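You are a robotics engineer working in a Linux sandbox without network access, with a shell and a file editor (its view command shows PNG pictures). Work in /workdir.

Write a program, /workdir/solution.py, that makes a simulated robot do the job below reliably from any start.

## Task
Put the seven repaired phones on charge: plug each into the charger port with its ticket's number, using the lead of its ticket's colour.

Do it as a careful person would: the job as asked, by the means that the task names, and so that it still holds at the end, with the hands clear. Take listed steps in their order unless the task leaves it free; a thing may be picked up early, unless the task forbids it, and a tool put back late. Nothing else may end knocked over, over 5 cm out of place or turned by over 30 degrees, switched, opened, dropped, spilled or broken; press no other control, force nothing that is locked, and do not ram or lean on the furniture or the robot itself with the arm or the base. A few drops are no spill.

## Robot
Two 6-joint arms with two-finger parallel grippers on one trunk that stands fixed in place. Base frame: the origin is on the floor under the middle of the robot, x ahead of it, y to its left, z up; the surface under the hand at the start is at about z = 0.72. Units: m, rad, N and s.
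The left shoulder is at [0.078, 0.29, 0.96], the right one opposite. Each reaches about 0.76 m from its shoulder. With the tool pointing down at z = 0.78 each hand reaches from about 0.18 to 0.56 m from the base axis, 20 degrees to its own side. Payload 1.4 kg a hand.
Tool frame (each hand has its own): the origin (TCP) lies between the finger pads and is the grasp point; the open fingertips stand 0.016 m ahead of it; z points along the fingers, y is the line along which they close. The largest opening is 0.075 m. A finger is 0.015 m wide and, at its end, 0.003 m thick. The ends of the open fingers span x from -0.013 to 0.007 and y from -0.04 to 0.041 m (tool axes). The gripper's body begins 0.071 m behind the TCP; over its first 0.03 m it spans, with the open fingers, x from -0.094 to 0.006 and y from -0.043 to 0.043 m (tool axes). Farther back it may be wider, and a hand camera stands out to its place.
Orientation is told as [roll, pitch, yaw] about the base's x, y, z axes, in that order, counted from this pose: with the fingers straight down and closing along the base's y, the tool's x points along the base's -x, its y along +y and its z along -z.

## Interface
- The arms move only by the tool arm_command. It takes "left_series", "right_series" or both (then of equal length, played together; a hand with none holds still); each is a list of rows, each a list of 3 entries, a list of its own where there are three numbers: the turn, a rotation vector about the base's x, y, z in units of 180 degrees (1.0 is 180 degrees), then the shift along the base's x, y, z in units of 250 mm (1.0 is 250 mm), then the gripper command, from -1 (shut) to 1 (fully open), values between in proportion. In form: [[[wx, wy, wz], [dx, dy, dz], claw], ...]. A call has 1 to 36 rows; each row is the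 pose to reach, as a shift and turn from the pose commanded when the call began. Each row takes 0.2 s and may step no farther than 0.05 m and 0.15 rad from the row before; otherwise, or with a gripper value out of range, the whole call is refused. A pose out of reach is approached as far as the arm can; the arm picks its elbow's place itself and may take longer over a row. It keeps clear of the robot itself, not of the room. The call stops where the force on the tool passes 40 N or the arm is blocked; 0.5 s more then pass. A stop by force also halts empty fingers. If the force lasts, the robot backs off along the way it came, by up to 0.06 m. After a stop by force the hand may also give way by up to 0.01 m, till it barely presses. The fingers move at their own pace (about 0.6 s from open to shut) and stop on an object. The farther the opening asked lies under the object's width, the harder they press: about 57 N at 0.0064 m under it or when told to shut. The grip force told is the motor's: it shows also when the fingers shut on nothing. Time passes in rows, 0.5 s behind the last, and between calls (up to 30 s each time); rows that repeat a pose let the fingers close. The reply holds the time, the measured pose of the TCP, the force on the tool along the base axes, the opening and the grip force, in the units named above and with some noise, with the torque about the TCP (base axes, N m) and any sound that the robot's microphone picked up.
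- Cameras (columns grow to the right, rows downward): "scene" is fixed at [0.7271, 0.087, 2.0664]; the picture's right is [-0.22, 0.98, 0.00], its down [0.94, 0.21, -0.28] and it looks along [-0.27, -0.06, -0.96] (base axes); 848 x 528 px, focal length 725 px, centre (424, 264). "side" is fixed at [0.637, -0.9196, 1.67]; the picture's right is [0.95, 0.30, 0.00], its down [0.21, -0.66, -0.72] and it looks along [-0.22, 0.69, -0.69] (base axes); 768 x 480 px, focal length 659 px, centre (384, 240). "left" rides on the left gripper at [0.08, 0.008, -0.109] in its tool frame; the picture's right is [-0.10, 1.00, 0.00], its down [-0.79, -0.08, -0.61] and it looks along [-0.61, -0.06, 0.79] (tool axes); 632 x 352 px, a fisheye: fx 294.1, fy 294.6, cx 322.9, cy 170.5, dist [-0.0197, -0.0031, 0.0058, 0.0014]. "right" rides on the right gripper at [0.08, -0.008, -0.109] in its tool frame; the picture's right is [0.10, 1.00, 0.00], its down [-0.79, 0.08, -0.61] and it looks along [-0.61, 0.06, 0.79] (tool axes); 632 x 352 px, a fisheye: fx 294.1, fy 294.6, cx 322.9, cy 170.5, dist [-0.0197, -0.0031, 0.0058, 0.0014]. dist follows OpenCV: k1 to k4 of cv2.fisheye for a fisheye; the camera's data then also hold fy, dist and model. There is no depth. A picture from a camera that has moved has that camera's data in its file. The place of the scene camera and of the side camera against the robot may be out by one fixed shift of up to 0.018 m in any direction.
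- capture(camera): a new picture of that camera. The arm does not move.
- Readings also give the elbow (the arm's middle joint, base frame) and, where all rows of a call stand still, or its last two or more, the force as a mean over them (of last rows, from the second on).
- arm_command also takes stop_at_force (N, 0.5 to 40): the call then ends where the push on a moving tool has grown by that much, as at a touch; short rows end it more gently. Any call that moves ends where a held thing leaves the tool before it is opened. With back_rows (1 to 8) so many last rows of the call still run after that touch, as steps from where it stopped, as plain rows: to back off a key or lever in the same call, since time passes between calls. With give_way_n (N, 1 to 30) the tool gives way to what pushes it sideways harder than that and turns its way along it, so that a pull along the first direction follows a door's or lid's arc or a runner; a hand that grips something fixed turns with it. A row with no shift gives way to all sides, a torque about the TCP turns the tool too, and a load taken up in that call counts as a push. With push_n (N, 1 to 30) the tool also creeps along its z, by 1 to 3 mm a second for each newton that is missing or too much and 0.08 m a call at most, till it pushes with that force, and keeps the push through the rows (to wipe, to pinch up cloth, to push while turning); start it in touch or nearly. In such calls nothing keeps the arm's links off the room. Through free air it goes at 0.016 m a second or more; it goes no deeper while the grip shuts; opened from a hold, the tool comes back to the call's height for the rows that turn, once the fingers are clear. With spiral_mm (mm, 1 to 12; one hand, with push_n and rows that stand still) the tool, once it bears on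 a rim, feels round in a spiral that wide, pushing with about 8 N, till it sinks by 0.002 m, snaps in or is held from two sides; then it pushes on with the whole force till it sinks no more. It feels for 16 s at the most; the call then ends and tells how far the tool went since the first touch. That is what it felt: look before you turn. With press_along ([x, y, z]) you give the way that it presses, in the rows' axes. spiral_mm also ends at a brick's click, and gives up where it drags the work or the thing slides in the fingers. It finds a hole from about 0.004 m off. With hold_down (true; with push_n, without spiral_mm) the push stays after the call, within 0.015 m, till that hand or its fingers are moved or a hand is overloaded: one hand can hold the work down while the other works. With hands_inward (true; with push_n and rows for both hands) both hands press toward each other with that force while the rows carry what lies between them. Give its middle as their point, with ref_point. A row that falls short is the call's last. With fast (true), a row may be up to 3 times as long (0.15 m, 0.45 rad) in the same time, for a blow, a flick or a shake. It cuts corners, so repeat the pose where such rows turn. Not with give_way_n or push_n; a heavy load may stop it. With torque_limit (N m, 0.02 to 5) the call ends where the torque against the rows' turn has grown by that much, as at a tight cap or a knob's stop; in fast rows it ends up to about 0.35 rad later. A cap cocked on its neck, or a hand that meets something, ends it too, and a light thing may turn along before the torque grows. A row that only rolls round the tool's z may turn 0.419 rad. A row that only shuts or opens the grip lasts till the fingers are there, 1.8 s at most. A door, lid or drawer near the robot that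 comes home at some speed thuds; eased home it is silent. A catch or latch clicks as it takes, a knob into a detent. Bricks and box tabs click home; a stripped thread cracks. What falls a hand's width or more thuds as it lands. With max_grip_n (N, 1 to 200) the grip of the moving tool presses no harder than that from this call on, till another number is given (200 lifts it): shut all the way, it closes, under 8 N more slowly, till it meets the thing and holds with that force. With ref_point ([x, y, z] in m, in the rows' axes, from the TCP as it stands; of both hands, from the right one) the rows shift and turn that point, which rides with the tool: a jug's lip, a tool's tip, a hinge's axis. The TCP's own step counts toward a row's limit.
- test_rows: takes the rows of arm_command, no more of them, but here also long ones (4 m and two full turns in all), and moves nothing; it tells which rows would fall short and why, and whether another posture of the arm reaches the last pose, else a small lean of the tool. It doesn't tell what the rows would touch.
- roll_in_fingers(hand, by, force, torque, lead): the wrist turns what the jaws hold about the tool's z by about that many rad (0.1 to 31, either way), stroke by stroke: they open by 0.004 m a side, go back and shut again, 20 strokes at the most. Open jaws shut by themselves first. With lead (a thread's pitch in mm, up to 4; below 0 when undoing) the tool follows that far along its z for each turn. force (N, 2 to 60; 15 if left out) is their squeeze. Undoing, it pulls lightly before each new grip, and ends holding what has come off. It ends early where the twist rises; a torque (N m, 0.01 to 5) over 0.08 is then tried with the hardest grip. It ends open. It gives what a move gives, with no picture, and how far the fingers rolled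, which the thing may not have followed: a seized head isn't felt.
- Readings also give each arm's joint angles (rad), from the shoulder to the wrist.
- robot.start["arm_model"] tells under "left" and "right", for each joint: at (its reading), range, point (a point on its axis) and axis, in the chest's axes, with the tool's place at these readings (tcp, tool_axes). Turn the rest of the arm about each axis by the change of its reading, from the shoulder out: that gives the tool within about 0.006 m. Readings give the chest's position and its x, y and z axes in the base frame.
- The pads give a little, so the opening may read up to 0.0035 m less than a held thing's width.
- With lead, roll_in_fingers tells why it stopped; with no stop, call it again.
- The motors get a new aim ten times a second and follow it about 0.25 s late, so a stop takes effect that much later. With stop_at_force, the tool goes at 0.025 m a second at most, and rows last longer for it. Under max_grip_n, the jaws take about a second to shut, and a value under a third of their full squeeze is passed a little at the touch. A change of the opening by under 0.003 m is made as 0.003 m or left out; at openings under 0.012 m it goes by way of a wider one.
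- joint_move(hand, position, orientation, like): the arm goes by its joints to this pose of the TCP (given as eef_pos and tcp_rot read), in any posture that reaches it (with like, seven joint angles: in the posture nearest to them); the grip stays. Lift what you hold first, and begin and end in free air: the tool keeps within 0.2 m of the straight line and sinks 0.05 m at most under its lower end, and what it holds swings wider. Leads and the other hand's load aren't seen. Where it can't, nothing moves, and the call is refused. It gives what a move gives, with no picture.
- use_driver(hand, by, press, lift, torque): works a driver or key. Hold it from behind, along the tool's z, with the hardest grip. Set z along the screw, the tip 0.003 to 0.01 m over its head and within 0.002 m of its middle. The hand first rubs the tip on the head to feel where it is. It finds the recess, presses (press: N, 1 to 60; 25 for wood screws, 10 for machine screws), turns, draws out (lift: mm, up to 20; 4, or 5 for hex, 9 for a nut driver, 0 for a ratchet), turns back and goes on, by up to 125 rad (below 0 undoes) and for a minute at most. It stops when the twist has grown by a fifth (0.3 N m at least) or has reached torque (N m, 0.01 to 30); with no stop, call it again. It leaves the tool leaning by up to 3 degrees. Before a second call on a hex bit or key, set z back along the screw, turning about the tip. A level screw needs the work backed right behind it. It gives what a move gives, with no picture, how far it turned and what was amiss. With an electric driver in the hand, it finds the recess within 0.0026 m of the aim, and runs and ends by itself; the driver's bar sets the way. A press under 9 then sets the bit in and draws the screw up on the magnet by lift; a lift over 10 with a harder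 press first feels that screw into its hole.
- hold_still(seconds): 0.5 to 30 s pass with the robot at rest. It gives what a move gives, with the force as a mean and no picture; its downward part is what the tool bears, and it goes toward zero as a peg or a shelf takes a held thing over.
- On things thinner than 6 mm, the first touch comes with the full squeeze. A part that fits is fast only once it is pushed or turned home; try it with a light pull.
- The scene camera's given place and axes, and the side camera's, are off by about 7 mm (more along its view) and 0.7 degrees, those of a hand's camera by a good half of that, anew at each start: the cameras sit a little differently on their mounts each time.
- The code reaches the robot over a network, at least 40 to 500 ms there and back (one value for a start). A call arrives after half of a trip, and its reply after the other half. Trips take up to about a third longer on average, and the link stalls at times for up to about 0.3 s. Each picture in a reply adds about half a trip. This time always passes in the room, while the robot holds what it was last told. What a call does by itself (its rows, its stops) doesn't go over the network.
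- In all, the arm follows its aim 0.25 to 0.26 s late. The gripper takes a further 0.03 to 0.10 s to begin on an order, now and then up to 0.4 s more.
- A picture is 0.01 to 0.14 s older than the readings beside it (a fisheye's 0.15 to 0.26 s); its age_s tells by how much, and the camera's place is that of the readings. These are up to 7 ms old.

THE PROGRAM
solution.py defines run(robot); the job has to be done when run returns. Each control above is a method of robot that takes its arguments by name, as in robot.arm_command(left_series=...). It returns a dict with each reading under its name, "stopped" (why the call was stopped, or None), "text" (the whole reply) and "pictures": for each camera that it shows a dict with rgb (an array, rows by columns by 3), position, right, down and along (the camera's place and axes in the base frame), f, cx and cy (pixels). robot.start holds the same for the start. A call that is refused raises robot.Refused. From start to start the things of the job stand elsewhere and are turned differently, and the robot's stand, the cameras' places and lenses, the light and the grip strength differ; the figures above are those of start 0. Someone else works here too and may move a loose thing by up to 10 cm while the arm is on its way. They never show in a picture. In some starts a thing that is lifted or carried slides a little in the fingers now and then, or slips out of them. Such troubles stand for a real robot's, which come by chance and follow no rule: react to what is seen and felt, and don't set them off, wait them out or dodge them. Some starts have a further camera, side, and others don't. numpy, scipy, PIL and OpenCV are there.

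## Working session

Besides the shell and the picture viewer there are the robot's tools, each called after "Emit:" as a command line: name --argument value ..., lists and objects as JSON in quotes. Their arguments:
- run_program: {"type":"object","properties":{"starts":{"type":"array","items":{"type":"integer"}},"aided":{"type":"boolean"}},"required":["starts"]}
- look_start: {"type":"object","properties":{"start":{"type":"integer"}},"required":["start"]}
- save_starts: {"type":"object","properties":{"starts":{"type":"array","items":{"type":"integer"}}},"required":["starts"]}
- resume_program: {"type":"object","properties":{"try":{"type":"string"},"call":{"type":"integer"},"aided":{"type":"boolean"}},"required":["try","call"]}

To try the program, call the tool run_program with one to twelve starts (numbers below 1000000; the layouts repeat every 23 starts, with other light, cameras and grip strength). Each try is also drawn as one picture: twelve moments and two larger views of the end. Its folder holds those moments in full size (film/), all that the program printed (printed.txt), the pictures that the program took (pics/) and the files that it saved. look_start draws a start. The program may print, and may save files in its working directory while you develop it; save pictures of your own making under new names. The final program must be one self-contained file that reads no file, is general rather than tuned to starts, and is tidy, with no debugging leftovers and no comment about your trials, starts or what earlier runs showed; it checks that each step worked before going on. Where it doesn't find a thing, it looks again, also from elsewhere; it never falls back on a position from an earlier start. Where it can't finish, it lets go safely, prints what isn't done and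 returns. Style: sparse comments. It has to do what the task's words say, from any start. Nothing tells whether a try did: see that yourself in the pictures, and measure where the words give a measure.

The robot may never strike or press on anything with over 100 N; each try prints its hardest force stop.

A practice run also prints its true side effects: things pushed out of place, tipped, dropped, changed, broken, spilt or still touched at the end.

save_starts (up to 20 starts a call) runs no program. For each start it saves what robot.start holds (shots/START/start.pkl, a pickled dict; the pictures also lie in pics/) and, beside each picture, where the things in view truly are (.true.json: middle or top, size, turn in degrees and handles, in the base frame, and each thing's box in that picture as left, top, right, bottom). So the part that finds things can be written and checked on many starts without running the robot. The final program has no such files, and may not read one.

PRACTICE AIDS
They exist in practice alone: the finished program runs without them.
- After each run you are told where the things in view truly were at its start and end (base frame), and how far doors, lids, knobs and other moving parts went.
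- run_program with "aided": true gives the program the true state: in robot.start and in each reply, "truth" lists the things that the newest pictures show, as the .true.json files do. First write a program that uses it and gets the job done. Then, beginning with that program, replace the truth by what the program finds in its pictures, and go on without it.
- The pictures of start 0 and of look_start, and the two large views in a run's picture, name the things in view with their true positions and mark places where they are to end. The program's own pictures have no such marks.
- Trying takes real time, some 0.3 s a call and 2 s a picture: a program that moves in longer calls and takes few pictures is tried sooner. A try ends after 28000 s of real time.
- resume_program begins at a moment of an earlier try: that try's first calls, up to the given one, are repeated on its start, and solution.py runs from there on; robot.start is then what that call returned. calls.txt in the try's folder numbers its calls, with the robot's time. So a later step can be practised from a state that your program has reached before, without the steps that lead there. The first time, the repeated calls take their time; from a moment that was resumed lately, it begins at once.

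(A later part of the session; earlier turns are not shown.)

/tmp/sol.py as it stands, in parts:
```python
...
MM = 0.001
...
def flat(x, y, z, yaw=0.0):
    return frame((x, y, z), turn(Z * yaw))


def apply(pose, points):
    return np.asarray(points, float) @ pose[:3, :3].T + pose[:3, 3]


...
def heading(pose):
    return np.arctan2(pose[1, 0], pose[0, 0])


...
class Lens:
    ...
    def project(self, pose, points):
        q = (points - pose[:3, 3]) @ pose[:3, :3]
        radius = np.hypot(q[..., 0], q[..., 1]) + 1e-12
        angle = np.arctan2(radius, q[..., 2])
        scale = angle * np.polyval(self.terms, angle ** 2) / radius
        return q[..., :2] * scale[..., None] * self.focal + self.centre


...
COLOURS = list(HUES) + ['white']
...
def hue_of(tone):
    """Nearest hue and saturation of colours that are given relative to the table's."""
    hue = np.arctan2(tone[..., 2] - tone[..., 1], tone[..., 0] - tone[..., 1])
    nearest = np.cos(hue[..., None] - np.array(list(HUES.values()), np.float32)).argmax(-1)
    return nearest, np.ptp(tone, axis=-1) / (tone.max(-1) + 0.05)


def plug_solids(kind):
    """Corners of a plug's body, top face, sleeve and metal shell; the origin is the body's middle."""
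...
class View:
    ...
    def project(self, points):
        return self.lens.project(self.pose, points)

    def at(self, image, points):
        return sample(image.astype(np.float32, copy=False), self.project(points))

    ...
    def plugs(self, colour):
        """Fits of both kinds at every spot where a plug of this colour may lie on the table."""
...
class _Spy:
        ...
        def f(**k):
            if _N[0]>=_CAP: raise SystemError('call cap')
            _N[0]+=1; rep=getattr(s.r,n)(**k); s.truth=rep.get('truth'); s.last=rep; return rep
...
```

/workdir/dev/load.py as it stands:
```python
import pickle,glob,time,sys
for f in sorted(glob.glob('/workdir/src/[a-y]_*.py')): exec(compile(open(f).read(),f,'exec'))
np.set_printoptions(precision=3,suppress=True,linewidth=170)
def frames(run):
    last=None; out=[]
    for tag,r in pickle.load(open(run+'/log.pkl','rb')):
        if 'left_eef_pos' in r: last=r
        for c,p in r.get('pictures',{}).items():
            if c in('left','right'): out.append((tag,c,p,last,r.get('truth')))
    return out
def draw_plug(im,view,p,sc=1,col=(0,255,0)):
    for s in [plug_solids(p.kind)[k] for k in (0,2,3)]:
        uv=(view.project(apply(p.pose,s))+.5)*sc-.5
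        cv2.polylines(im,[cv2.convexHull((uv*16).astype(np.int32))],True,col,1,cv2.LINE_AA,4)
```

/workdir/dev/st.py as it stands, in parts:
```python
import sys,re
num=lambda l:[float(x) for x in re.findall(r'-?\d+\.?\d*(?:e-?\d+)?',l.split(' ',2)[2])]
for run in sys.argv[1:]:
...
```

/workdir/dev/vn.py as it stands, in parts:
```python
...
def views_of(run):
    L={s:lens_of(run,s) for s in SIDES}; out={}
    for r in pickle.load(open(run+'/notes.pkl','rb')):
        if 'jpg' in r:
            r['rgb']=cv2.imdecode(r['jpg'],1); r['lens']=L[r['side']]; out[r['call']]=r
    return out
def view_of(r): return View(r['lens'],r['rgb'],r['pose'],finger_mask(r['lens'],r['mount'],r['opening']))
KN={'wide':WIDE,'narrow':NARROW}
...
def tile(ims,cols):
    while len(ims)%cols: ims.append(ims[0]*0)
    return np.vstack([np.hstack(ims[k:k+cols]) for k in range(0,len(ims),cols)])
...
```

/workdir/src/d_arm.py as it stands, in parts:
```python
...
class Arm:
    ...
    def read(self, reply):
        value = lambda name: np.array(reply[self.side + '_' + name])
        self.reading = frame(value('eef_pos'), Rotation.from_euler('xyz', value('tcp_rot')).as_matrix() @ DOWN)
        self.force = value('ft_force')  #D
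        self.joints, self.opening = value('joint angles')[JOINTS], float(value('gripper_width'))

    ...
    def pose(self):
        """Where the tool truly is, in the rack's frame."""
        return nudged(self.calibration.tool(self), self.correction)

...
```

```bash
cd /workdir; sed -n 331,660p src/g_job.py; cat src/z_main.py dev/tail.py
```

```text
        return arm

    def press_home(self, key, out):
        """Grips a plug that stands `out` from its seat and pushes it in."""
        (_, kind), port, arm = key, self.bench.ports[key], self.bench.inserters[key][0]
        note('== press', key[0], kind.name, out)  #D
        tool = shifted(grip_at_port(arm, kind, port), -X * out)
        self.make_way(arm)
        arm.set_jaws(kind.width + 8 * MM)
        self.travel(arm, shifted(tool, Z * 0.025))
        self.look(arm)
        arm.move(tool, stride=0.006)
        arm.work_jaws(0)
        note('width', arm.opening * 1e3)  #D
        if abs(arm.opening - kind.width) > 1.3 * MM:
            raise Trouble('the fingers did not close on it alone')
        arm.held = Plug(*key, centred(inv(arm.pose) @ shifted(seated_pose(port, kind), -X * out)), 0.0, 0.0)
        arm.squeeze = FIRM
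        insertion = Insertion(arm, port)
        insertion.press(np.zeros(3), [(x / MM, 0, 2) for x in np.arange(kind.shell - out, kind.shell - 3 * MM, 3 * MM)])
        insertion.push_home(-np.inf)
        self.leave_seated(arm)

    def carry(self, arm, goal, top):
        self.follow(arm, arch(arm, goal, self.bench.place(twin(arm.held[:2])), top), goal @ inv(arm.held.pose), ease=3)

    def hang_over(self, arm, spot, aside, goal):
        """Lifts the whole lead clear of the others and lets it down at the spot; the held plug ends at the goal."""
        up, down = ascent(arm), descent(arm, spot, aside)
        arm.move(*up, ease=6, rest=0)
        across = [shifted(down[0], Y * (y - down[0][1, 3])) for y in np.linspace(up[-1][1, 3], down[0][1, 3], 5)[1:-1]]
        arm.move(*(aloft(arm, pose, HANGING_HEIGHT) for pose in across), down[0], ease=7, rest=12)
        self.follow(arm, down, goal @ inv(arm.held.pose), stride=0.024, ease=5)

    def hang_at_phone(self, arm):
        """Lets the lead down at its phone, and again if its wide plug lands where a narrow end will run over it."""
        key, aside = arm.held[:2], ASIDE[NARROW]
        spot = self.standoff(key)
        room = min([0.12] + [y - spot[1, 3] for y in PHONE_Y if y > spot[1, 3] + 0.01])
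        lookouts = [frame((x, spot[1, 3], 0.085), turn(Y * 0.35)) for x in (-0.1, -0.085, -0.07, -0.055)]
        lookout = next((pose for pose in lookouts if arm.can_reach(pose @ inv(arm.held.pose))), lookouts[-1])
        for _ in range(3):
            self.hang_over(arm, spot, aside, lookout)
            if arm.opening < 0.4 * MM:
                raise Trouble('it left the fingers')
            view = self.look(arm)
            self.check_lane(view, key[0])
            if self.note_plugs(key[0], [view]):
                landed = self.bench.loose[twin(key)].pose
                ends = apply(landed, np.outer([-0.012, 0.02], X))[:, 1] - spot[1, 3]
                note('landed', ends, aside, np.degrees(heading(landed)), landed[0, 3])  #D
                if ends.min() > 0.012 and ends.max() < room - 0.034 and landed[0, 0] > 0.6:
                    break
                aside += np.clip(0.7 * (0.026 - ends.mean()), -0.02, 0.02)
        if key in self.bench.pulled_out:
            return self.bring_to_port(arm)
        self.follow(arm, [shifted(spot, Z * 0.015 - X * 0.01) @ inv(arm.held.pose)], spot @ inv(arm.held.pose), stride=0.015)

    def check_lane(self, view, colour):
        """Makes sure that no loose lead has been dragged to where this one is to stay."""
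        bench, lane = self.bench, laid(self.bench.home(colour), False)
        x, y = np.mgrid[BIGHTS_FROM:-0.01:MM, lane.low:lane.high:MM]
        for other in COLOURS:
            lie = bench.lie(other)
            if other != colour and lie.loose and (lie.high < lane.low or lie.low > lane.high):
                area = view.cable(other, np.dstack([x, y, 0 * x + 2 * MM])).sum()
                if area: note('in lane', other, area)  #D
                if area > 250 and bench.detours[colour] < MOST_DETOURS:
                    bench.detours[colour] += 1
                    raise Trouble('another lead has fallen into its lane')

    def look_over(self, arm, spot):
        """Two views of a spot, from either side, with the plug in hand."""
        views = []
        for side in sorted((1, -1), key=lambda side: side * (spot[1, 3] - arm.pose[1, 3])):
            tools = [shifted(spot, Z * 0.045 + Y * side * y) @ inv(arm.held.pose) for y in (0.025, 0)]
            self.travel(arm, next(filter(arm.can_reach, tools), tools[-1]), CARRY_HEIGHT)
            views.append(self.look(arm))
        self.note_plugs(arm.held.colour, views, reach=0.2)
        return views

    def set_down(self, arm, spots):
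        """Lays the held plug on the clearest of the spots."""
        held = arm.held
        spot = clearest(spots, arm, self.look_over(arm, clearest(spots, arm)))
        note('put', spot[:2, 3], np.degrees(heading(spot)))  #D
        tool = spot @ inv(held.pose)
        self.travel(arm, shifted(tool, Z * 0.012), CARRY_HEIGHT, rest=0)
        arm.play([arm.aim_for(shifted(tool, -Z * MM))], stride=0.006)
        self.bench.loose[held[:2]] = held._replace(pose=spot)
        self.bench.used_spots[held[:2]].append(spot[:2, 3])
        if -2 * MM < arm.opening - held.kind.height < 0.8 * MM:
            self.tip_over(arm, (-1) ** len(self.bench.used_spots[held[:2]]))
        self.let_go(arm, 14 * MM)

    def tip_over(self, arm, side):
        """Lets go of a plug that stands on its edge and pushes it over with a fingertip."""
        kind, arm.held = arm.held.kind, None
        note('tip', side)  #D
        arm.work_jaws(arm.opening + 18 * MM)
        raised = shifted(arm.pose, Z * (0.65 * kind.width - fingertip_height(arm.pose)))
        arm.move(raised, shifted(raised, raised[:3, 1] * side * 0.022), stride=0.005)

    def let_go(self, arm, spare):
        arm.held = None
        arm.work_jaws(min(arm.opening + spare, FULL_OPENING))
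        here = arm.pose
        if here[2, 3] < 0.1:
            back = -0.025 * X * (here[0, 3] > -0.06)
            self.follow(arm, [shifted(here, Z * 0.02 + back / 5)], shifted(here, Z * max(0.03, 0.075 - here[2, 3]) + back),
                        stride=0.015)

    def check_hold(self, arm, view, heed_tilt=None):
        """Follows a small slide or tilt of the plug in the fingers; tells whether it followed a tilt.

        Shadow can feign a tilt, so unless told otherwise it heeds one only where the plug shows clearly."""
        held = arm.held
        guess = arm.pose @ held.pose
        across = np.cross(guess[:3, 3] - view.pose[:3, 3], guess[:3, 1])
        shifts = (across / norm(across) * MM,)
        plug = view.fit_plug(held.colour, held.kind, guess, (shifts, ()), close=True)
        tilted = view.fit_plug(held.colour, held.kind, guess, (shifts, (guess[:3, 1] / 20,)), close=True)
        tilt = gap(tilted.pose, guess)[:3] @ guess[:3, 1] - SEEMING_TILT
        note('hold', arm.opening, gap(plug.pose, guess)[3:], plug.misfit, plug.seen, gap(tilted.pose, guess)[3:], 'pitch', np.degrees(tilt), tilted.misfit)  #D
        if held.colour == 'white':
            tilt = max(tilt, 0)
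        if heed_tilt is None:
            heed_tilt = plug.seen > 0.72 and held.colour != 'white'
        leaning = heed_tilt and abs(tilt) > np.radians(3.5)
        if leaning:
            plug = tilted._replace(pose=nudged(tilted.pose, np.r_[-SEEMING_TILT * guess[:3, 1], 0, 0, 0]))
        slide = norm(gap(plug.pose, guess)[3:])
        if min(plug.misfit, tilted.misfit) > 0.4 or slide > 4 * MM or not -8 < np.degrees(tilt) < 14:
            raise Trouble('it slid in the fingers')
        if slide > 0.6 * MM or leaning:
            arm.held = plug._replace(pose=centred(inv(arm.pose) @ plug.pose))
        return leaning

    def standoff(self, key):
        return frame(self.bench.ports[key] - X * STANDOFF - tip_of(key[1]))

    def bring_to_port(self, arm):
        """Carries the held plug to its port. A phone that its plug has drawn out of its bay is eased back on the way."""
        key = arm.held[:2]
        spot, drawn = self.standoff(key), key in self.bench.pulled_out and key[1] is NARROW
        self.carry(arm, shifted(spot, -X * 0.025 * drawn), 0.2)
        if drawn:
            self.look(arm)
            route = [(-0.025, 0.012, 0), (STANDOFF + MM, 0.012, 0), (0, 0.012, 0), (0, 0, 0)]
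            arm.move(*(shifted(spot, shift) @ inv(arm.held.pose) for shift in route), stride=0.006)

    def plug_in(self, arm):
        held, heed_tilt, arm.squeeze = arm.held, None, FIRM
        for _ in range(2):
            arm.held, view = held, self.look(arm)
            heed_tilt = not self.check_hold(arm, view, heed_tilt)
            with suppress(Missed):
                Insertion(arm, view.find_port(self.bench.ports[held[:2]], held.kind)).run()
                return self.leave_seated(arm)
        raise Trouble('it would not go into its port')

    def leave_seated(self, arm):
        arm.play([arm.joints], rest=0)
        self.bench.seat(arm.held[:2])
        self.let_go(arm, 8 * MM)

    def lay_aside(self, arm, wish, taker):
        spots = self.bench.resting_spots(arm, wish, taker)
        spot = clearest(spots, arm)
        if norm((spot - arm.pose)[:2, 3]) > 0.07:
            self.carry(arm, shifted(spot, Z * 0.045), 0)
        self.set_down(arm, spots)

    def recover(self):
        """Lays down what is still held and lifts the hands clear."""
        for arm in self.arms:
            held, place = arm.held, (arm.pose @ arm.held.pose)[:2, 3] if arm.held else None
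            if held:
                self.bench.guess(held[:2], place)
                self.disturbed = True
                with suppress(Trouble):
                    if arm.opening > 0.4 * MM:
                        arm.move(shifted(arm.pose, X * min(0, -0.05 - place[0])), stride=0.01, rest=0)
                        anchored = twin(held[:2]) in self.bench.seated
                        self.lay_aside(arm, self.bench.beside(held[:2]) if anchored else place[1], arm if anchored else None)
            if arm.held or arm.pose[2, 3] < 0.05:
                with suppress(Trouble):
                    self.let_go(arm, 10 * MM)
                for key in self.bench.loose_keys(held.colour) if held else ():
                    self.search(key, 4)


# ---------------------------------------------------------------- the job

MOST_TURNS, MOST_TURNS_PER_LEAD, INSPECTIONS = 70, 24, 3


class Job(Handler):
    def __init__(self, robot):
        super().__init__(robot)
        self.turns, self.setbacks = Counter(), Counter()

    def shift(self, arm, fit, lane):
        """Moves the held lead to a lane; if that is by its phone and the grip allows, it is plugged in there."""
        bench, key = self.bench, arm.held[:2]
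        if not can_hang(arm, lane, 0.01):
            lane = bench.free_lanes([bench.lie(colour) for colour in COLOURS if colour != key[0]], [arm])[0][1]
        side = np.sign(ASIDE[key[1]])
        bench.guess(twin(key), (RESTING_X, lane + side * SPACING / 2))
        bench.traces.pop(key[0], None)
        bench.detours[key[0]] += lane != bench.home(key[0])
        if fit and key[1] is NARROW and lane == bench.home(key[0]) and arm in bench.inserters[key]:
            self.hang_at_phone(arm)
            self.plug_in(arm)
        else:
            spots = bench.resting_spots(arm, lane - side * SPACING / 2)
            spot = clearest(spots, arm)
            self.hang_over(arm, spot, ASIDE[key[1]] + side * 0.01, shifted(spot, Z * 0.045))
            self.set_down(arm, spots)

    def sort(self, colour, lane):
        """Moves a loose lead. After each setback it is taken in another way."""
        bench, setbacks, source = self.bench, self.setbacks[colour], self.bench.lie(colour)
        ends, way = bench.loose_keys(colour), setbacks % 6
        arms = sorted(self.arms, key=lambda arm: -SIDES[arm.side] * (lane + self.calibration.rack[1, 3]))
        note('hand', apply(inv(bench.loose[ends[0]].pose), bench.loose[ends[1]].pose[:3, 3]))  #D
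        self.setbacks[colour] += 1
        if way % 3 == 2:
            arm, fit = self.take_by_cable(ends[way // 3], setbacks // 6), False
        else:
            key, movers = ends[way % 3], [arm for arm in arms if can_hang(arm, lane)]
            arm, fit, _ = self.take(key, movers if any(grips(movers, bench.loose[key])) else arms, careful=way < 2)
        self.setbacks[colour] = 0
        self.shift(arm, fit, lane)
        self.check_neighbours(colour, source)

    def check_neighbours(self, colour, source):
        """Looks whether the loose leads that lay next to this one were dragged along with it."""
        bench, (low, high) = self.bench, np.sort(source[1:5])[[0, -1]]
        near = [other for other in COLOURS if other != colour and (lie := bench.lie(other)).loose
                and min(lie[1:5]) < high + 0.02 and max(lie[1:5]) > low - 0.02]
        view = None
        for other in sorted(near, key=lambda other: bench.lie(other).lane):
            keys, lane, self.setbacks[other] = bench.loose_keys(other), bench.lie(other).lane, 0
            if not view or abs(view.pose[1, 3] - lane) > 0.11:
                view = self.look_from(self.arm_for(lane), -0.19, (lane + source.lane) / 2, 0.17, 15)
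            before = np.array([bench.place(key) for key in keys])
            seen = self.note_plugs(other, [view], reach=0.15)
            if len(seen) < 2 or norm(before - [bench.place(key) for key in keys], axis=1).max() > 0.025:
                note('== dragged', other, other)  #D
                self.disturbed = True
                break

    def finish(self, colour):
        """Plugs in the second end of a lead. After each setback it is taken in another way."""
        bench, setbacks, (key,) = self.bench, self.setbacks[colour], self.bench.loose_keys(colour)
        inserters = bench.inserters[key]
        self.setbacks[colour] += 1
        if setbacks % 3 == 2:
            arm, fit, crossed = self.take_by_cable(key, setbacks // 3), False, True
        else:
            arm, fit, crossed = self.take(key, inserters + [arm for arm in self.arms if arm not in inserters], False)
        if crossed and (setbacks < 6 or setbacks % 3 == 2):
            # A lead that is caught in the grip would drag its phone along, so this plug goes only a short way.
            self.lay_aside(arm, arm.pose[1, 3] + np.clip(bench.beside(key) - arm.pose[1, 3], -0.06, 0.06), arm)
        elif fit and arm in inserters:
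            self.bring_to_port(arm)
            self.plug_in(arm)
        else:
            self.lay_aside(arm, bench.beside(key), arm if arm in inserters else inserters[0])
            self.setbacks[colour] -= len(bench.used_spots[key]) < 4

    def take_turn(self, colours):
        """Sorts loose leads first. Then the leads are finished from the charger outward, so none covers a plug."""
        loose = {colour: 0.15 * self.setbacks[colour] for colour in colours if self.bench.lie(colour).loose}
        if loose and self.disturbed:
            self.note_leads(self.look_round())
        inmost = min(colours, key=lambda colour: abs(self.bench.ports[colour, NARROW][1]))
        colour, lane = self.bench.next_shift(loose) if loose else (inmost, None)
        note('#### turn', colour, lane, self.setbacks[colour], loose and [(c[0], round(float(y), 2)) for c, y in self.bench.whole[1]])  #D
        self.turns[colour] += 1
        try:
            self.sort(colour, lane) if loose else self.finish(colour)
        except Trouble as trouble:
            note('!! TROUBLE', colour, '-', trouble)  #D
            self.recover()

    def inspect(self):
        """Looks at every plug that was put in; tells whether all of them are still seated."""
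        view, all_seated = None, True
        for arm in self.arms:
            arm.popped = False
        for key in sorted(self.bench.seated, key=lambda key: self.bench.ports[key][1]):
            port = self.bench.ports[key]
            outs = [self.how_far_out(view, key) if view and abs(view.pose[1, 3] - port[1]) < 0.09 else np.inf]
            for x, y, z in ((-0.06, 0.03, 0.11), (-0.04, 0, 0.08), (-0.07, -0.03, 0.12)):
                if min(outs) > SEATED_WITHIN:
                    view = self.look_from(self.arm_for(port[1]), x, port[1] + y, z, WORKING_LEAN)
                    outs.append(self.how_far_out(view, key))
            out, second = sorted(outs + [np.inf])[:2]
            if out > SEATED_WITHIN:
                note('== unseated', key[0], key[1].name, outs)  #D
                view, all_seated = None, False
                self.bench.guess(key, port[:2] - (0.06, 0))
                self.bench.pulled_out.add(key)
                if out < key[1].shell + 3 * MM or second < out + 4 * MM:
                    with suppress(Trouble):
                        self.press_home(key, out)
                    self.recover()
        return all_seated

    def unfinished(self):
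        return [colour for colour in COLOURS if self.bench.loose_keys(colour)
                and self.turns[colour] < MOST_TURNS_PER_LEAD and self.turns.total() < MOST_TURNS]

    def work(self):
        self.locate_rack()
        self.survey()
        for _ in range(INSPECTIONS):
            while colours := self.unfinished():
                self.take_turn(colours)
                if any(arm.popped for arm in self.arms):
                    self.inspect()
            if self.inspect():
                break
        self.make_way(None)


def run(robot):
    job = Job(robot)
    try:
        job.work()
    except (Trouble, robot.Refused) as trouble:
        print('Stopped early: %s.' % trouble)
        with suppress(robot.Refused):
            job.recover()
    for colour, kind in itertools.product(COLOURS, KINDS):
        if (colour, kind) not in job.bench.seated:
            print('Not done: the %s plug of the %s lead is not in its port.' % (kind.name, colour))

import pickle as _pk, time as _t
_CAP=760; _LOG=[]; _N=[0]; _ROBOT=[None]
np.set_printoptions(precision=2,suppress=True,linewidth=200)
def _fmt(a):
    if isinstance(a,(float,np.floating)): return '%.4g'%a
    if isinstance(a,np.ndarray) and abs(a).max()<1 and a.size<4: return str(np.round(a*1e3,1))+'mm'
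    return str(a)
def note(*a,view=None,arm=None):
    line='%d %s'%(_N[0],' '.join(map(_fmt,a))); rec=dict(line=line,call=_N[0])
    if view is not None: rec.update(jpg=cv2.imencode('.png',view.rgb)[1],pose=view.pose,mount=arm.mount,opening=arm.opening,side=arm.side,held=arm.held and (arm.held.colour,arm.held.kind.name,arm.held.pose),rack=arm.calibration.parts(arm.side)[0],truth=_ROBOT[0].truth)
    _LOG.append(rec)
class _Spy:
    def __init__(s,r): s.r=r; s.start=r.start; s.Refused=r.Refused; s.truth=None
    def __getattr__(s,n):
        def f(**k):
            if _N[0]>=_CAP: raise SystemError('call cap')
            _N[0]+=1; rep=getattr(s.r,n)(**k); s.truth=rep.get('truth'); s.last=rep; return rep
        return f
_run=run
def run(robot):
    _ROBOT[0]=_Spy(robot); t=_t.time()
    try: _run(_ROBOT[0])
    except SystemError as e: print(e)
    finally:
        open('notes.txt','w').write('\n'.join(r['line'] for r in _LOG)+'\n'); _pk.dump(_LOG,open('notes.pkl','wb')); print('real %d s'%(_t.time()-t))
```

```bash
cd /workdir; for f in dev/sm.py dev/p.sh dev/raw.py dev/vn.py dev/ed.py; do echo "--- $f"; cat $f; done; ls dev; ls runs/028_start60
```

```text
--- dev/sm.py
# compact story of a run: sm.py [from-to] runs...
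import sys,re
lo,hi=0,1e9
SH={'another lead has fallen into its lane':'LANE','a lead lies in the way':'WAY','it was not found':'NOTFOUND','the fingers did not close on it alone':'ALONE','it slid in the fingers':'SLID','it would not go into its port':'NOGO','the fingers did not close on its cable alone':'CALONE','it left the fingers':'LEFT','it could not be made out':'UNCLEAR','it lies out of reach':'REACH'}
for run in sys.argv[1:]:
    if not run.startswith('runs'): lo,hi=map(int,run.split('-')); continue
    out='# '+run
    for l in open(run+'/notes.txt'):
        l=l.strip(); w=l.split(); n=int(w[0])
        if not lo<=n<=hi: continue
        if w[1]=='####': out+=' | %d %s%s'%(n,w[3][0].upper(),'' if w[4]=='None' else '@%d'%round(float(w[4])*100))
        elif w[1]=='==':
            if w[2]=='pick': out+=' %s%s'%(w[4][0],w[5][0])+('' if w[6]=='25' else 'L'+w[6])+('b' if w[7]=='True' else '')+('' if w[8]=='True' else 'x')
            elif w[2]=='dragged': out+=' DRAG-'+w[3][0].upper()
            else: out+=' %d:%s-%s%s'%(n,w[2].upper(),w[3][0].upper(),w[4][0])
        elif w[1]=='landed': v=re.findall(r'-?\d+\.?\d*',l[l.index('['):l.index(']')]); out+='[%d]'%((float(v[0])+float(v[1]))/2)
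        elif w[1]=='close': out+='X'*(float(w[-1])>12)
        elif w[1]=='cling': v=re.findall(r'-?\d+\.?\d*',l[l.index('['):l.index(']')]); out+='H'*(min(map(float,v))>15)
        elif w[1]=='upright': out+='E'
        elif w[1]=='tip': out+='(tip)'
        elif w[1]=='hand': v=re.findall(r'-?\d+\.?\d*',l[l.index('['):l.index(']')]); out+='m'*(float(v[1])<0)
        elif w[1]=='try': out+='.'
        elif w[1]=='astray': out+='(astray)'
        elif w[1]=='!!': t=' '.join(w[5:]); out+='!'+SH.get(t,t)
        elif w[1]=='STOP': out+='(STOP%d %s)'%(n,l.split(':')[1][:30] if ':' in l else l[-40:])
        elif w[1]=='heard:': out+='+' if 'snap' in l else '<'+' '.join(w[2:])+'>'
        elif w[1]=='put': v=re.findall(r'-?\d+\.?\d*',l[l.index('['):l.index(']')]); out+='>%d,%d'%(float(v[0])/10,round(float(v[1])/10))
    print(out+' END %d'%n)
--- dev/p.sh
#!/bin/bash
# p.sh run from to [colour]
awk -v a=$2 -v b=$3 '$1>=a && $1<=b' /workdir/runs/$1/notes.txt | grep -v -E ' (look|clutter|port) ' | awk -v c="$4" '$2!="plug" || $3==c' | sed -E 's/\[\(.*//; s/ +/ /g; s/([0-9]\.[0-9][0-9])[0-9]+/\1/g' | cut -c1-150; echo
--- dev/raw.py
# raw.py out cols scale run calls... : whole looks, turned so that the rack is on top
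import sys
exec(open('/workdir/dev/vn.py').read().split("if __name__")[0])
ims=[]
for a in sys.argv[4:]:
    if a.startswith('runs'): V=views_of(a); continue
    c=min(V,key=lambda k:abs(k-int(a))); im=cv2.resize(V[c]['rgb'][290::-1,-40:40:-1,::-1].copy(),None,fx=float(sys.argv[3]),fy=float(sys.argv[3]),interpolation=cv2.INTER_AREA)
    cv2.putText(im,str(c),(3,14),0,.5,(0,255,255),1); ims.append(im)
cv2.imwrite(sys.argv[1],tile(ims,int(sys.argv[2])))
--- dev/vn.py
# vn.py run out scale cols w h calls...   : crops of looks round the fingertips with the model drawn in
import sys,json
exec(open('/workdir/dev/load.py').read())
def lens_of(run,side):
    j=json.load(open(run+'/pics/000_%s.json'%side)); j['rgb']=np.zeros((352,632,3),np.uint8); return Lens(j)
def views_of(run):
    L={s:lens_of(run,s) for s in SIDES}; out={}
    for r in pickle.load(open(run+'/notes.pkl','rb')):
        if 'jpg' in r:
            r['rgb']=cv2.imdecode(r['jpg'],1); r['lens']=L[r['side']]; out[r['call']]=r
    return out
def view_of(r): return View(r['lens'],r['rgb'],r['pose'],finger_mask(r['lens'],r['mount'],r['opening']))
KN={'wide':WIDE,'narrow':NARROW}
def crop(r,sc,w,h,draw=True,at=None,gamma=.8):
    lens=r['lens']; c=lens.project(r['mount'],MM*np.array([-8,0,26.])) if at is None else at
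    x0,y0=int(np.clip(c[0]-w/2,0,632-w)),int(np.clip(c[1]-h/2,0,352-h))
    im=cv2.resize(r['rgb'][y0:y0+h,x0:x0+w,::-1].copy(),None,fx=sc,fy=sc,interpolation=cv2.INTER_CUBIC)
    im=(255*(im/255.)**gamma).astype(np.uint8)
    P=lambda p:((lens.project(r['pose'],p)-[x0,y0]+.5)*sc-.5)
    if draw:
        if r['held']:
            tool=r['pose']@inv(r['mount']); k=KN[r['held'][1]]
            for s in [plug_solids(k)[i] for i in (1,3)]:
                cv2.polylines(im,[cv2.convexHull((P(apply(tool@r['held'][2],s))*16).astype(np.int32))],True,(255,0,255),1,cv2.LINE_AA,4)
        for k in range(7):
            for m,a,b in ((charger_port(k+1),6.75,2.87),(phone_port(k),4.3,1.2)):
                cv2.polylines(im,[(P(m+MM*np.array([(0,a,b),(0,-a,b),(0,-a,-b),(0,a,-b)]))*16).astype(np.int32)],True,(0,255,0),1,cv2.LINE_AA,4)
    cv2.putText(im,str(r['call']),(3,14),0,.5,(0,255,255),1)
    return im
def tile(ims,cols):
    while len(ims)%cols: ims.append(ims[0]*0)
    return np.vstack([np.hstack(ims[k:k+cols]) for k in range(0,len(ims),cols)])
if __name__=='__main__':
    out,sc,cols,w,h=sys.argv[1],float(sys.argv[2]),int(sys.argv[3]),int(sys.argv[4]),int(sys.argv[5]); ims=[]
    for a in sys.argv[6:]:
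        if a.startswith('runs'): V=views_of(a); continue
        ims.append(crop(V[min(V,key=lambda k:abs(k-.1-int(a.rstrip('n'))))],sc,w,h,not a.endswith('n')))
    cv2.imwrite(out,tile(ims,cols))
--- dev/ed.py
def sub(f,a,b):
    f='/workdir/src/'+f; s=open(f).read(); assert s.count(a)==1,(f,a,s.count(a)); open(f,'w').write(s.replace(a,b))
def between(f,a,b,new):
    f='/workdir/src/'+f; s=open(f).read(); assert s.count(a)==1,(f,a,s.count(a)); i=s.index(a); j=s.index(b,i+1) if b else len(s); open(f,'w').write(s[:i]+new+s[j:])
all011.pkl
am0.py
ba0.py
ba1.pkl
ba1.py
base0.py
base1.py
build.sh
c1.py
cmpfit.py
cross.py
d1.py
e1.py
ed.py
em0.py
em1.py
f1.py
f2.pkl
f2.py
fing.py
geo.py
hi.py
kin.py
land.py
lint.py
load.py
lock0.py
locks.pkl
mont.py
o1.py
ov.py
ov2.py
ov3.py
ov4.py
p.sh
p1.pkl
p1.py
p2.py
p3.py
p4.py
pl.py
pl2.py
probe_main.py
q1.py
r2.py
r3.py
racks.pkl
raw.py
reach.py
rk.py
rk2.py
s1.py
sd.py
shots.py
shr.py
sm.py
so.py
so2.pkl
so2.py
st.py
t1.py
t2.py
t3.py
t4.py
tail.py
top.py
top2.py
tr.py
traces.pkl
trk.py
tt.py
vn.py
w1.py
w2.pkl
w2.py
x1.py
x2.py
x3.py
x4.py
x5.py
zoom.py
calls.txt
film
film.png
notes.pkl
notes.txt
pics
printed.txt
solution.py
```

```bash
cd /workdir; awk '$1>=262 && $1<=330' runs/028_start60/notes.txt | cut -c1-170
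```

```text
263 look right 221 0.9247 [-2.   -1.07  2.66  0.58  1.12  0.58]
263 plug orange narrow [ -74.  -259.7]mm -0.4716 0.03809 1 2
263 plug orange wide [-112.1 -221.4]mm -8.798 0.4049 0.9333 2
263 #### turn orange -0.2983 0 [('o', -0.3), ('y', -0.14), ('b', -0.22)]
263 hand [-38.5  37.9   0.6]mm
263 == pick orange narrow right 25 False True
265 look right 181 0.9188 [-0.78 -2.37 -1.9   0.6  -0.63  0.03]
265 plug orange narrow [ -71.7 -259.5]mm 0.0509 0.02268 1 2
265 plug orange wide [-109.  -220.8]mm -5.458 0.0751 0.9974 2
267 look right 164 0.9425 [-0.5  -2.5  -3.03  0.24 -0.44 -0.11]
267 close 0.01674 0.1199 0.9988 crossed 0
267 clutter [-4.2 -2.4]
268 down [ 2.07 -6.86 -9.42  1.33  0.18  0.02] F 2.4 sag (np.float64(-0.2), np.float64(-0.4))
269 width 11
270 look right 138 0.9517 [-0.39 -2.17 -3.01  0.87 -0.12  0.31]
270 held -0.005942 5.279 [-0.5 -0.   0. ]mm 0.02424 0.8045 1.67
275 look right 128 0.9624 [ 1.86  0.44 -1.1  -0.71 -0.4  -0.03]
275 plug orange wide [ -89.6 -313. ]mm 6.026 0.4673 0.9396 3
275 landed [6.1 9.4]mm 0.047 6.026 -0.08961
279 look right 127 0.9621 [ 1.44 -0.45 -1.23 -0.73 -0.47 -0.29]
279 plug orange wide [ -87.  -311.2]mm 4.209 0.4592 0.9653 3
279 landed [ 8.2 10.5]mm 0.05978 4.209 -0.08695
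283 look right 126 0.9618 [ 1.59  0.55 -1.13 -0.36 -0.29 -0.31]
283 plug orange wide [ -86.1 -307.4]mm 9.925 0.4558 0.9602 3
283 landed [10.8 16.3]mm 0.07142 9.925 -0.08608
285 look right 123 0.984 [-0.36  0.29 -1.61  0.45  0.62  0.01]
285 hold 0.0108 [0.1 0.  0.2]mm 0.009407 0.7662 [0.1 0.  0.1]mm pitch -1.274 0.00819
285 port [0.5 0.2 0. ]mm 0.9693
286 near [-3.9 -1.   1.1]mm
287 touch [ 2.  -0.1  1. ]mm
288 try [2.  0.  0.5]mm [4.9 0.3 1.3]mm [ 0.   0.8 -1.3]mm
289 heard: snap
289 push 15 [8.8 0.6 1.1]mm
294 look right 199 0.9005 [ 1.02 -1.09  0.45  0.07 -0.89  0.84]
294 plug yellow narrow [-100.9 -196.2]mm 4.849 0.5073 0.9786 2
294 plug yellow wide [ -88.8 -149.5]mm 176.5 0.5048 1 2
294 #### turn yellow -0.135 0 [('y', -0.14), ('b', -0.22)]
294 hand [16.  45.5  0.6]mm
294 == pick yellow narrow right 25 False True
296 look right 223 0.8814 [-1.65 -2.54 -2.44  0.66 -0.59  0.14]
296 plug yellow narrow [ -85.9 -196.5]mm -3.547 0.2664 0.9959 2
296 plug yellow wide [ -88.2 -149.1]mm -3.702 0.4488 0.9472 2
298 look right 175 0.9358 [-0.5  -2.63 -2.32  0.48 -0.53  0.2 ]
298 close 0.01609 0.1205 0.9965 crossed 0
298 clutter [-4.2 -2.4]
299 down [-0.61  0.94 -7.79 -3.93  0.58  0.17] F 4.2 sag (np.float64(0.7), np.float64(0.6))
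300 width 11.5
301 look right 155 0.8757 [-0.56 -0.52 -0.66  0.68 -0.74  0.99]
301 held 0.4955 0.9705 [ 1. -0.  0.]mm 0.01501 0.7969 2.809
306 look right 223 0.9215 [ 1.46 -1.46  1.59 -0.48 -0.34 -0.43]
306 plug yellow wide [-108.3 -141.8]mm 21.32 0.3898 0.9983 1
306 landed [10.9 22.5]mm 0.047 21.32 -0.1083
310 look right 230 0.935 [ 1.31 -1.17  2.72 -0.59 -0.1  -0.47]
310 plug yellow wide [ -99.  -148.2]mm 4.68 0.4305 0.9335 4
310 landed [ 7.8 10.4]mm 0.05351 4.68 -0.09896
314 look right 223 0.9177 [ 1.71 -1.07  3.08 -0.17  0.06 -0.41]
314 plug yellow wide [ -91.  -148.2]mm 3.188 0.4433 0.9532 3
314 landed [ 8.2 10. ]mm 0.06536 3.188 -0.09099
316 look right 218 0.916 [-1.45 -3.66  1.22  0.19  0.68 -0.61]
316 hold 0.0108 [-0. -0. -0.]mm 0.005933 0.7392 [-0. -0. -0.]mm pitch -1.311 0.004333
316 port [0. 0. 0.]mm 0.9683
317 near [-2.6 -0.3  0.8]mm
318 touch [ 2.4 -0.2  0.8]mm
319 try [2.4 0.  0.7]mm [4.9 0.7 0.4]mm [ 0.   0.3 -1. ]mm
320 heard: snap
320 push 15 [8.8 1.1 0.2]mm
323 #### turn blue -0.2167 0 [('b', -0.22)]
323 hand [ 7.9 49.2  0.6]mm
323 == pick blue narrow right 25 False True
325 look right 245 0.9176 [ 1.42 -2.96 -1.81  0.05 -0.57 -0.37]
325 plug blue narrow [-98.9 -15.7]mm -7.73 0.01466 0.9992 2
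325 plug blue wide [-82.7  35.4]mm -2.374 0.01336 0.9952 2
327 look right 207 0.9 [ 0.97 -0.79  2.46  0.21  0.25  0.4 ]
327 close 0.02406 0.1417 0.9879 crossed 0
327 clutter [-4.2 -2.4]
328 down [-1.3  -3.61 -3.33 -0.24  0.77  1.07] F 2.8 sag (np.float64(1.0), np.float64(1.2))
329 width 11.3
330 look right 192 0.8649 [ 1.07  1.26  2.88  0.58 -0.13  0.93]
330 held 0.8318 3.615 [ 0.5 -0.1  0. ]mm 0.08979 0.6158 1.794
```

```bash
cd /workdir; cat dev/ov.py; cat dev/load.py; cat > dev/fl.py <<'E'
# fl.py out run colour calls... : picture + share + plug candidates
import sys
exec(open('/workdir/dev/vn.py').read().split("if __name__")[0])
out,run,colour=sys.argv[1:4]; V=views_of(run); ims=[]
for c in sys.argv[4:]:
    r=V[min(V,key=lambda k:abs(k-int(c)))]; v=view_of(r)
    im=r['rgb'][...,::-1].copy(); sh=cv2.cvtColor((v.share[colour]*255).clip(0,255).astype(np.uint8),cv2.COLOR_GRAY2BGR)
    sh[~v.table]=sh[~v.table]//2+[40,0,0]
    for fits in v.plugs(colour):
        print(c,[(p.kind.name,np.round(p.pose[:2,3]*1e3),round(np.degrees(heading(p.pose))),round(p.misfit,2),round(p.seen,2)) for p in fits])
        p=fits[0]; cv2.polylines(sh,[cv2.convexHull(v.project(apply(p.pose,plug_solids(p.kind)[0])).astype(np.int32))],True,(0,0,255),1)
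    ims+=[im[290::-1,-60:60:-1].copy(),sh[290::-1,-60:60:-1].copy()]
cv2.imwrite(out,tile(ims,2))
E
python3 dev/fl.py v/a.png runs/028_start60 orange 275 283; python3 dev/fl.py v/b.png runs/028_start60 yellow 296 314
```

```text
exec(open('/workdir/dev/vn.py').read().split("if __name__")[0])
def note(*a,**k): pass
def views(run): return {c:view_of(r) for c,r in views_of(run).items()}
def topdown(vs,cell=0.002):
    y,x=np.meshgrid(np.arange(0.56,-0.48,-cell),np.arange(0.02,-0.36,-cell)); P=np.dstack([x,y,0*x+0.002])
    best=np.zeros(x.shape); im=np.zeros(x.shape+(3,))
    for v in vs:
        ray=v.pose[:3,3]-P; w=(v.at(v.open,P)>.99)*ray[...,2]/norm(ray,axis=2)**3
        m=w>best; im[m]=v.at(v.rgb,P)[m]; best[m]=w[m]
    return im[...,::-1].astype(np.uint8)
if __name__=='__main__':
    ims=[]
    for s in (30,33,34,35,37,1):
        run='runs/027_start%d'%s; V=views(run); ims.append(topdown(V.values(),0.0016))
        print(s,[l.split()[0]+':'+l.split()[3]+'/'+l.split()[4][:4] for l in open(run+'/notes.txt') if ' look ' in l])
    cv2.imwrite('v/a.png',tile(ims,2))
import pickle,glob,time,sys
for f in sorted(glob.glob('/workdir/src/[a-y]_*.py')): exec(compile(open(f).read(),f,'exec'))
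np.set_printoptions(precision=3,suppress=True,linewidth=170)
def frames(run):
    last=None; out=[]
    for tag,r in pickle.load(open(run+'/log.pkl','rb')):
        if 'left_eef_pos' in r: last=r
        for c,p in r.get('pictures',{}).items():
            if c in('left','right'): out.append((tag,c,p,last,r.get('truth')))
    return out
def draw_plug(im,view,p,sc=1,col=(0,255,0)):
    for s in [plug_solids(p.kind)[k] for k in (0,2,3)]:
        uv=(view.project(apply(p.pose,s))+.5)*sc-.5
        cv2.polylines(im,[cv2.convexHull((uv*16).astype(np.int32))],True,col,1,cv2.LINE_AA,4)
275 [('wide', array([ -33., -313.]), 0, np.float64(0.11), np.float32(0.98)), ('narrow', array([ -30., -313.]), -9, np.float64(0.27), np.float32(1.0))]
275 [('wide', array([ -90., -313.]), 6, np.float64(0.47), np.float32(0.94)), ('narrow', array([ -90., -312.]), 8, np.float64(0.28), np.float32(0.94))]
275 [('wide', array([-122., -292.]), -4, np.float64(0.53), np.float32(1.0)), ('narrow', array([-122., -293.]), -10, np.float64(0.44), 1.0)]
275 [('wide', array([-115., -314.]), 18, np.float64(0.47), np.float32(0.94)), ('narrow', array([-115., -316.]), 14, np.float64(0.29), np.float32(0.96))]
283 [('wide', array([ -33., -311.]), 0, np.float64(0.11), np.float32(0.98)), ('narrow', array([ -29., -311.]), -10, np.float64(0.27), 1.0)]
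283 [('wide', array([-121., -311.]), 16, np.float64(0.48), np.float32(0.99)), ('narrow', array([-119., -312.]), 10, np.float64(0.31), np.float32(0.94))]
283 [('wide', array([ -86., -307.]), 10, np.float64(0.46), np.float32(0.96)), ('narrow', array([ -87., -309.]), 8, np.float64(0.28), 1.0)]
283 [('wide', array([-122., -269.]), -5, np.float64(0.53), 1.0), ('narrow', array([-123., -269.]), -8, np.float64(0.46), np.float32(1.0))]
296 [('wide', array([ -88., -195.]), 2, np.float64(0.45), np.float32(1.0)), ('narrow', array([ -86., -197.]), -4, np.float64(0.27), np.float32(1.0))]
296 [('wide', array([ -88., -149.]), -4, np.float64(0.45), np.float32(0.95)), ('narrow', array([ -89., -150.]), -10, np.float64(0.35), np.float32(0.97))]
314 [('wide', array([ -36., -148.]), -1, np.float64(0.06), np.float32(0.79)), ('narrow', array([ -39., -149.]), -8, np.float64(0.16), np.float32(0.83))]
314 [('wide', array([ -30., -148.]), 0, np.float64(0.06), np.float32(0.81)), ('narrow', array([ -26., -148.]), -8, np.float64(0.2), np.float32(0.81))]
314 [('wide', array([-113., -117.]), -9, np.float64(0.51), np.float32(1.0)), ('narrow', array([-113., -118.]), -18, np.float64(0.44), 1.0)]
314 [('wide', array([-122., -153.]), 3, np.float64(0.45), np.float32(0.96)), ('narrow', array([-122., -151.]), 7, np.float64(0.26), np.float32(0.98))]
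314 [('wide', array([ -91., -148.]), 3, np.float64(0.44), np.float32(0.95)), ('narrow', array([ -91., -147.]), 7, np.float64(0.25), np.float32(0.95))]
```

View /workdir/v/a.png

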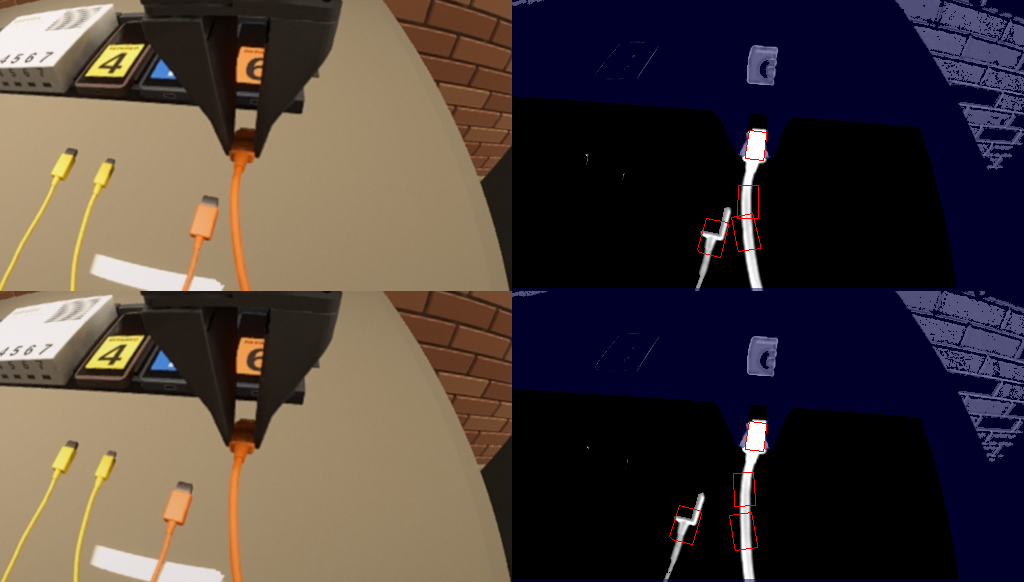

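View /workdir/v/b.png

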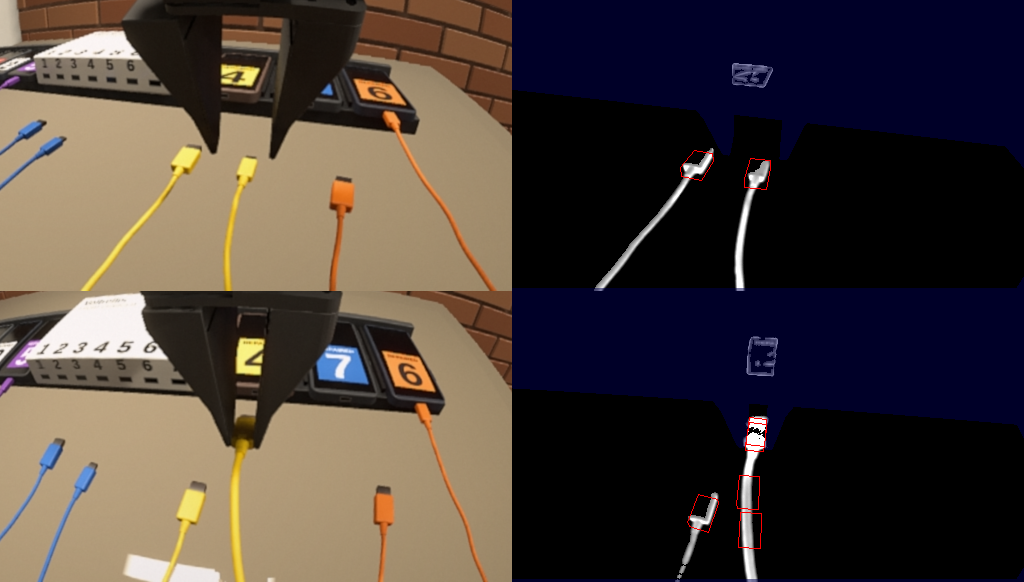

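```bash
cd /workdir; cat > dev/tn.py <<'E'
import sys,re
exec(open('/workdir/dev/vn.py').read().split("if __name__")[0])
def note(*a,**k): pass
from multiprocessing import Pool
def one(run):
    V=views_of(run); out=[]; tab=[]
    for l in open(run+'/notes.txt'):
        w=l.split()
        if w[1]=='plug' and int(w[0]) in V and w[2] in('orange','yellow','red','green'):
            v=list(map(float,re.findall(r'-?\d+\.?\d*(?:e-?\d+)?',l[l.index('['):])))
            if v[3]>0.5: continue
            r=V[int(w[0])]
            if r['held']: continue
            r.setdefault('view',None); r['view']=r['view'] or view_of(r); view=r['view']; k=KN[w[3]]
            pose=flat(v[0]*MM,v[1]*MM,k.height,np.radians(v[2]))
            pts=apply(pose,MM*np.array([(a,b,0) for a in(-4,0,4) for b in(-2,0,2)]))
            tone=np.median(view.at(view.tone,pts),0); rgb=np.median(view.at(view.rgb,pts),0)
            n,s=hue_of(tone)
            out.append((w[2],int(w[0]),COLOURS[n],float(s),float(tone.max()),tone,rgb,v[3]))
    return run,out
if __name__=='__main__':
    runs=sorted(glob.glob('runs/028_*')+glob.glob('runs/027_*')+glob.glob('runs/026_*'))
    for run,out in Pool(4).map(one,runs):
        s=run[5:]
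        for c in('orange','yellow','red','green'):
            o=sorted([x for x in out if x[0]==c],key=lambda x:x[3])
            if o: s+=' | %s n%d s%.2f(%.2f) b%.1f %s'%(c[0],len(o),o[0][3],np.median([x[3] for x in o]),o[0][4],o[0][2][0])
        print(s)
        for x in out:
            if x[3]<.42 and x[0]!='green' and '60' in run: print('    ',x[:2],round(x[3],2),x[5],x[6])
E
nproc; python3 dev/tn.py 2>&1 | cut -c1-200 | head -70
```

```text
2
multiprocessing.pool.RemoteTraceback: 
"""
Traceback (most recent call last):
  File "/workdir/dev/tn.py", line 6, in one
    V=views_of(run); out=[]; tab=[]
  File "<string>", line 8, in views_of
FileNotFoundError: [Errno 2] No such file or directory: 'runs/026_start34/notes.pkl'
"""

The above exception was the direct cause of the following exception:

Traceback (most recent call last):
  File "/workdir/dev/tn.py", line 23, in <module>
    for run,out in Pool(4).map(one,runs):
                   ~~~~~~~~~~~^^^^^^^^^^
FileNotFoundError: [Errno 2] No such file or directory: 'runs/026_start34/notes.pkl'
```

```bash
cd /workdir; sed -i "s#runs=sorted(glob.glob('runs/028_\*')+glob.glob('runs/027_\*')+glob.glob('runs/026_\*'))#runs=[r[:-10] for r in sorted(glob.glob('runs/02[5678]_*/notes.pkl'))]#; s/Pool(4)/Pool(2)/" dev/tn.py; python3 dev/tn.py 2>&1 | cut -c1-170 | head -70
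```

```text
025_start30 | o n9 s0.00(0.43) b0.0 r | y n38 s0.00(0.71) b0.0 r | r n4 s0.00(0.31) b0.0 r | g n6 s0.55(0.58) b1.1 g
025_start33 | o n7 s0.48(0.73) b0.5 r | y n11 s0.68(0.72) b1.6 y | r n5 s0.58(0.64) b1.3 r | g n5 s0.62(0.63) b0.9 g
025_start34 | o n11 s0.36(0.63) b1.2 r | y n5 s0.54(0.56) b1.6 y | r n6 s0.58(0.62) b1.3 r | g n5 s0.59(0.60) b0.9 g
025_start35 | o n14 s0.63(0.66) b1.6 o | y n11 s0.60(0.68) b1.6 y | r n8 s0.51(0.63) b1.3 r | g n8 s0.57(0.61) b1.2 g
025_start36 | o n9 s0.47(0.68) b1.4 o | y n14 s0.28(0.46) b0.4 y | r n7 s0.59(0.61) b1.4 r | g n11 s0.56(0.60) b1.2 g
025_start37 | o n9 s0.59(0.72) b1.5 o | y n6 s0.54(0.62) b1.5 y | r n29 s0.55(0.64) b1.3 r | g n8 s0.59(0.61) b1.1 g
027_start1 | o n2 s0.65(0.66) b1.6 o | y n2 s0.70(0.70) b1.5 y | r n2 s0.00(0.00) b0.0 r | g n2 s0.55(0.55) b1.1 g
027_start30 | o n2 s0.00(0.00) b0.0 r | y n2 s0.00(0.00) b0.0 r | r n2 s0.00(0.00) b0.0 r | g n2 s0.54(0.55) b1.1 g
027_start33 | o n2 s0.18(0.45) b0.4 b | y n2 s0.13(0.39) b0.3 p | r n2 s0.52(0.53) b1.1 r | g n2 s0.54(0.55) b1.1 g
027_start34 | o n2 s0.62(0.64) b1.5 o | y n2 s0.10(0.32) b0.2 p | r n2 s0.52(0.52) b1.2 r | g n2 s0.51(0.53) b1.1 g
027_start35 | o n2 s0.63(0.63) b1.5 o | y n2 s0.55(0.55) b1.6 y | r n2 s0.48(0.52) b1.2 r | g n2 s0.51(0.52) b1.2 g
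027_start37 | o n2 s0.66(0.67) b1.4 o | y n2 s0.13(0.35) b0.4 b | r n2 s0.50(0.51) b1.2 r | g n2 s0.49(0.51) b1.1 g
028_start48 | o n19 s0.26(0.72) b0.5 r | y n15 s0.09(0.73) b0.2 p | r n11 s0.51(0.53) b1.1 r | g n11 s0.46(0.59) b0.8 g
028_start52 | o n8 s0.68(0.71) b1.5 o | y n11 s0.07(0.72) b0.2 p | r n48 s0.00(0.63) b0.0 r | g n17 s0.53(0.59) b1.1 g
028_start53 | o n14 s0.15(0.71) b0.5 b | y n24 s0.34(0.73) b1.1 y | r n29 s0.41(0.64) b1.3 r | g n10 s0.45(0.50) b1.1 g
028_start56 | o n11 s0.02(0.44) b0.2 p | y n13 s0.08(0.40) b0.2 p | r n10 s0.47(0.56) b1.1 r | g n8 s0.43(0.52) b1.0 g
028_start57 | o n7 s0.69(0.74) b1.7 o | y n11 s0.07(0.74) b0.3 p | r n7 s0.53(0.55) b1.2 r | g n10 s0.45(0.58) b0.9 g
028_start58 | o n5 s0.70(0.76) b1.6 o | y n9 s0.70(0.79) b1.6 y | r n7 s0.47(0.65) b1.2 r | g n7 s0.49(0.62) b1.2 g
028_start60 | o n15 s0.00(0.42) b0.0 r | y n12 s0.00(0.34) b0.0 r | r n15 s0.00(0.62) b0.0 r | g n13 s0.45(0.58) b1.1 g
     ('yellow', 32) 0.0 [0. 0. 0.] [0. 0. 0.]
     ('yellow', 32) 0.0 [0. 0. 0.] [0. 0. 0.]
     ('orange', 32) 0.0 [0. 0. 0.] [0. 0. 0.]
     ('orange', 32) 0.31 [1.322 1.115 0.9  ] [249.812 184.016 116.953]
     ('red', 32) 0.0 [0. 0. 0.] [0. 0. 0.]
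     ('red', 32) 0.0 [0. 0. 0.] [0. 0. 0.]
     ('yellow', 53) 0.32 [1.36  1.505 1.008] [252.031 242.    125.969]
     ('orange', 55) 0.29 [1.248 1.1   0.871] [255.    195.375 121.812]
     ('yellow', 77) 0.05 [0.185 0.174 0.185] [33.    27.    22.375]
     ('yellow', 77) 0.33 [1.404 1.537 1.008] [251.303 239.426 122.312]
     ('orange', 77) 0.41 [1.351 1.068 0.772] [251.    172.227  97.477]
     ('orange', 77) 0.1 [0.266 0.277 0.302] [47.34  42.969 36.594]
     ('yellow', 98) 0.39 [1.391 1.509 0.901] [222.25  209.754  97.219]
     ('yellow', 120) 0.09 [0.196 0.175 0.188] [35.    27.062 22.75 ]
     ('yellow', 120) 0.34 [1.394 1.535 0.998] [250.588 239.125 121.031]
     ('orange', 120) 0.33 [1.4   1.147 0.916] [251.731 178.285 110.625]
     ('orange', 263) 0.37 [1.391 1.118 0.863] [255.    176.775 105.312]
     ('yellow', 296) 0.41 [1.393 1.507 0.863] [246.982 232.912 103.955]
     ('yellow', 296) 0.36 [1.369 1.504 0.94 ] [248.    236.775 115.805]
028_start66 | o n7 s0.00(0.40) b0.0 r | y n9 s0.00(0.39) b0.0 r | r n11 s0.00(0.54) b0.0 r | g n19 s0.00(0.55) b0.0 r
```

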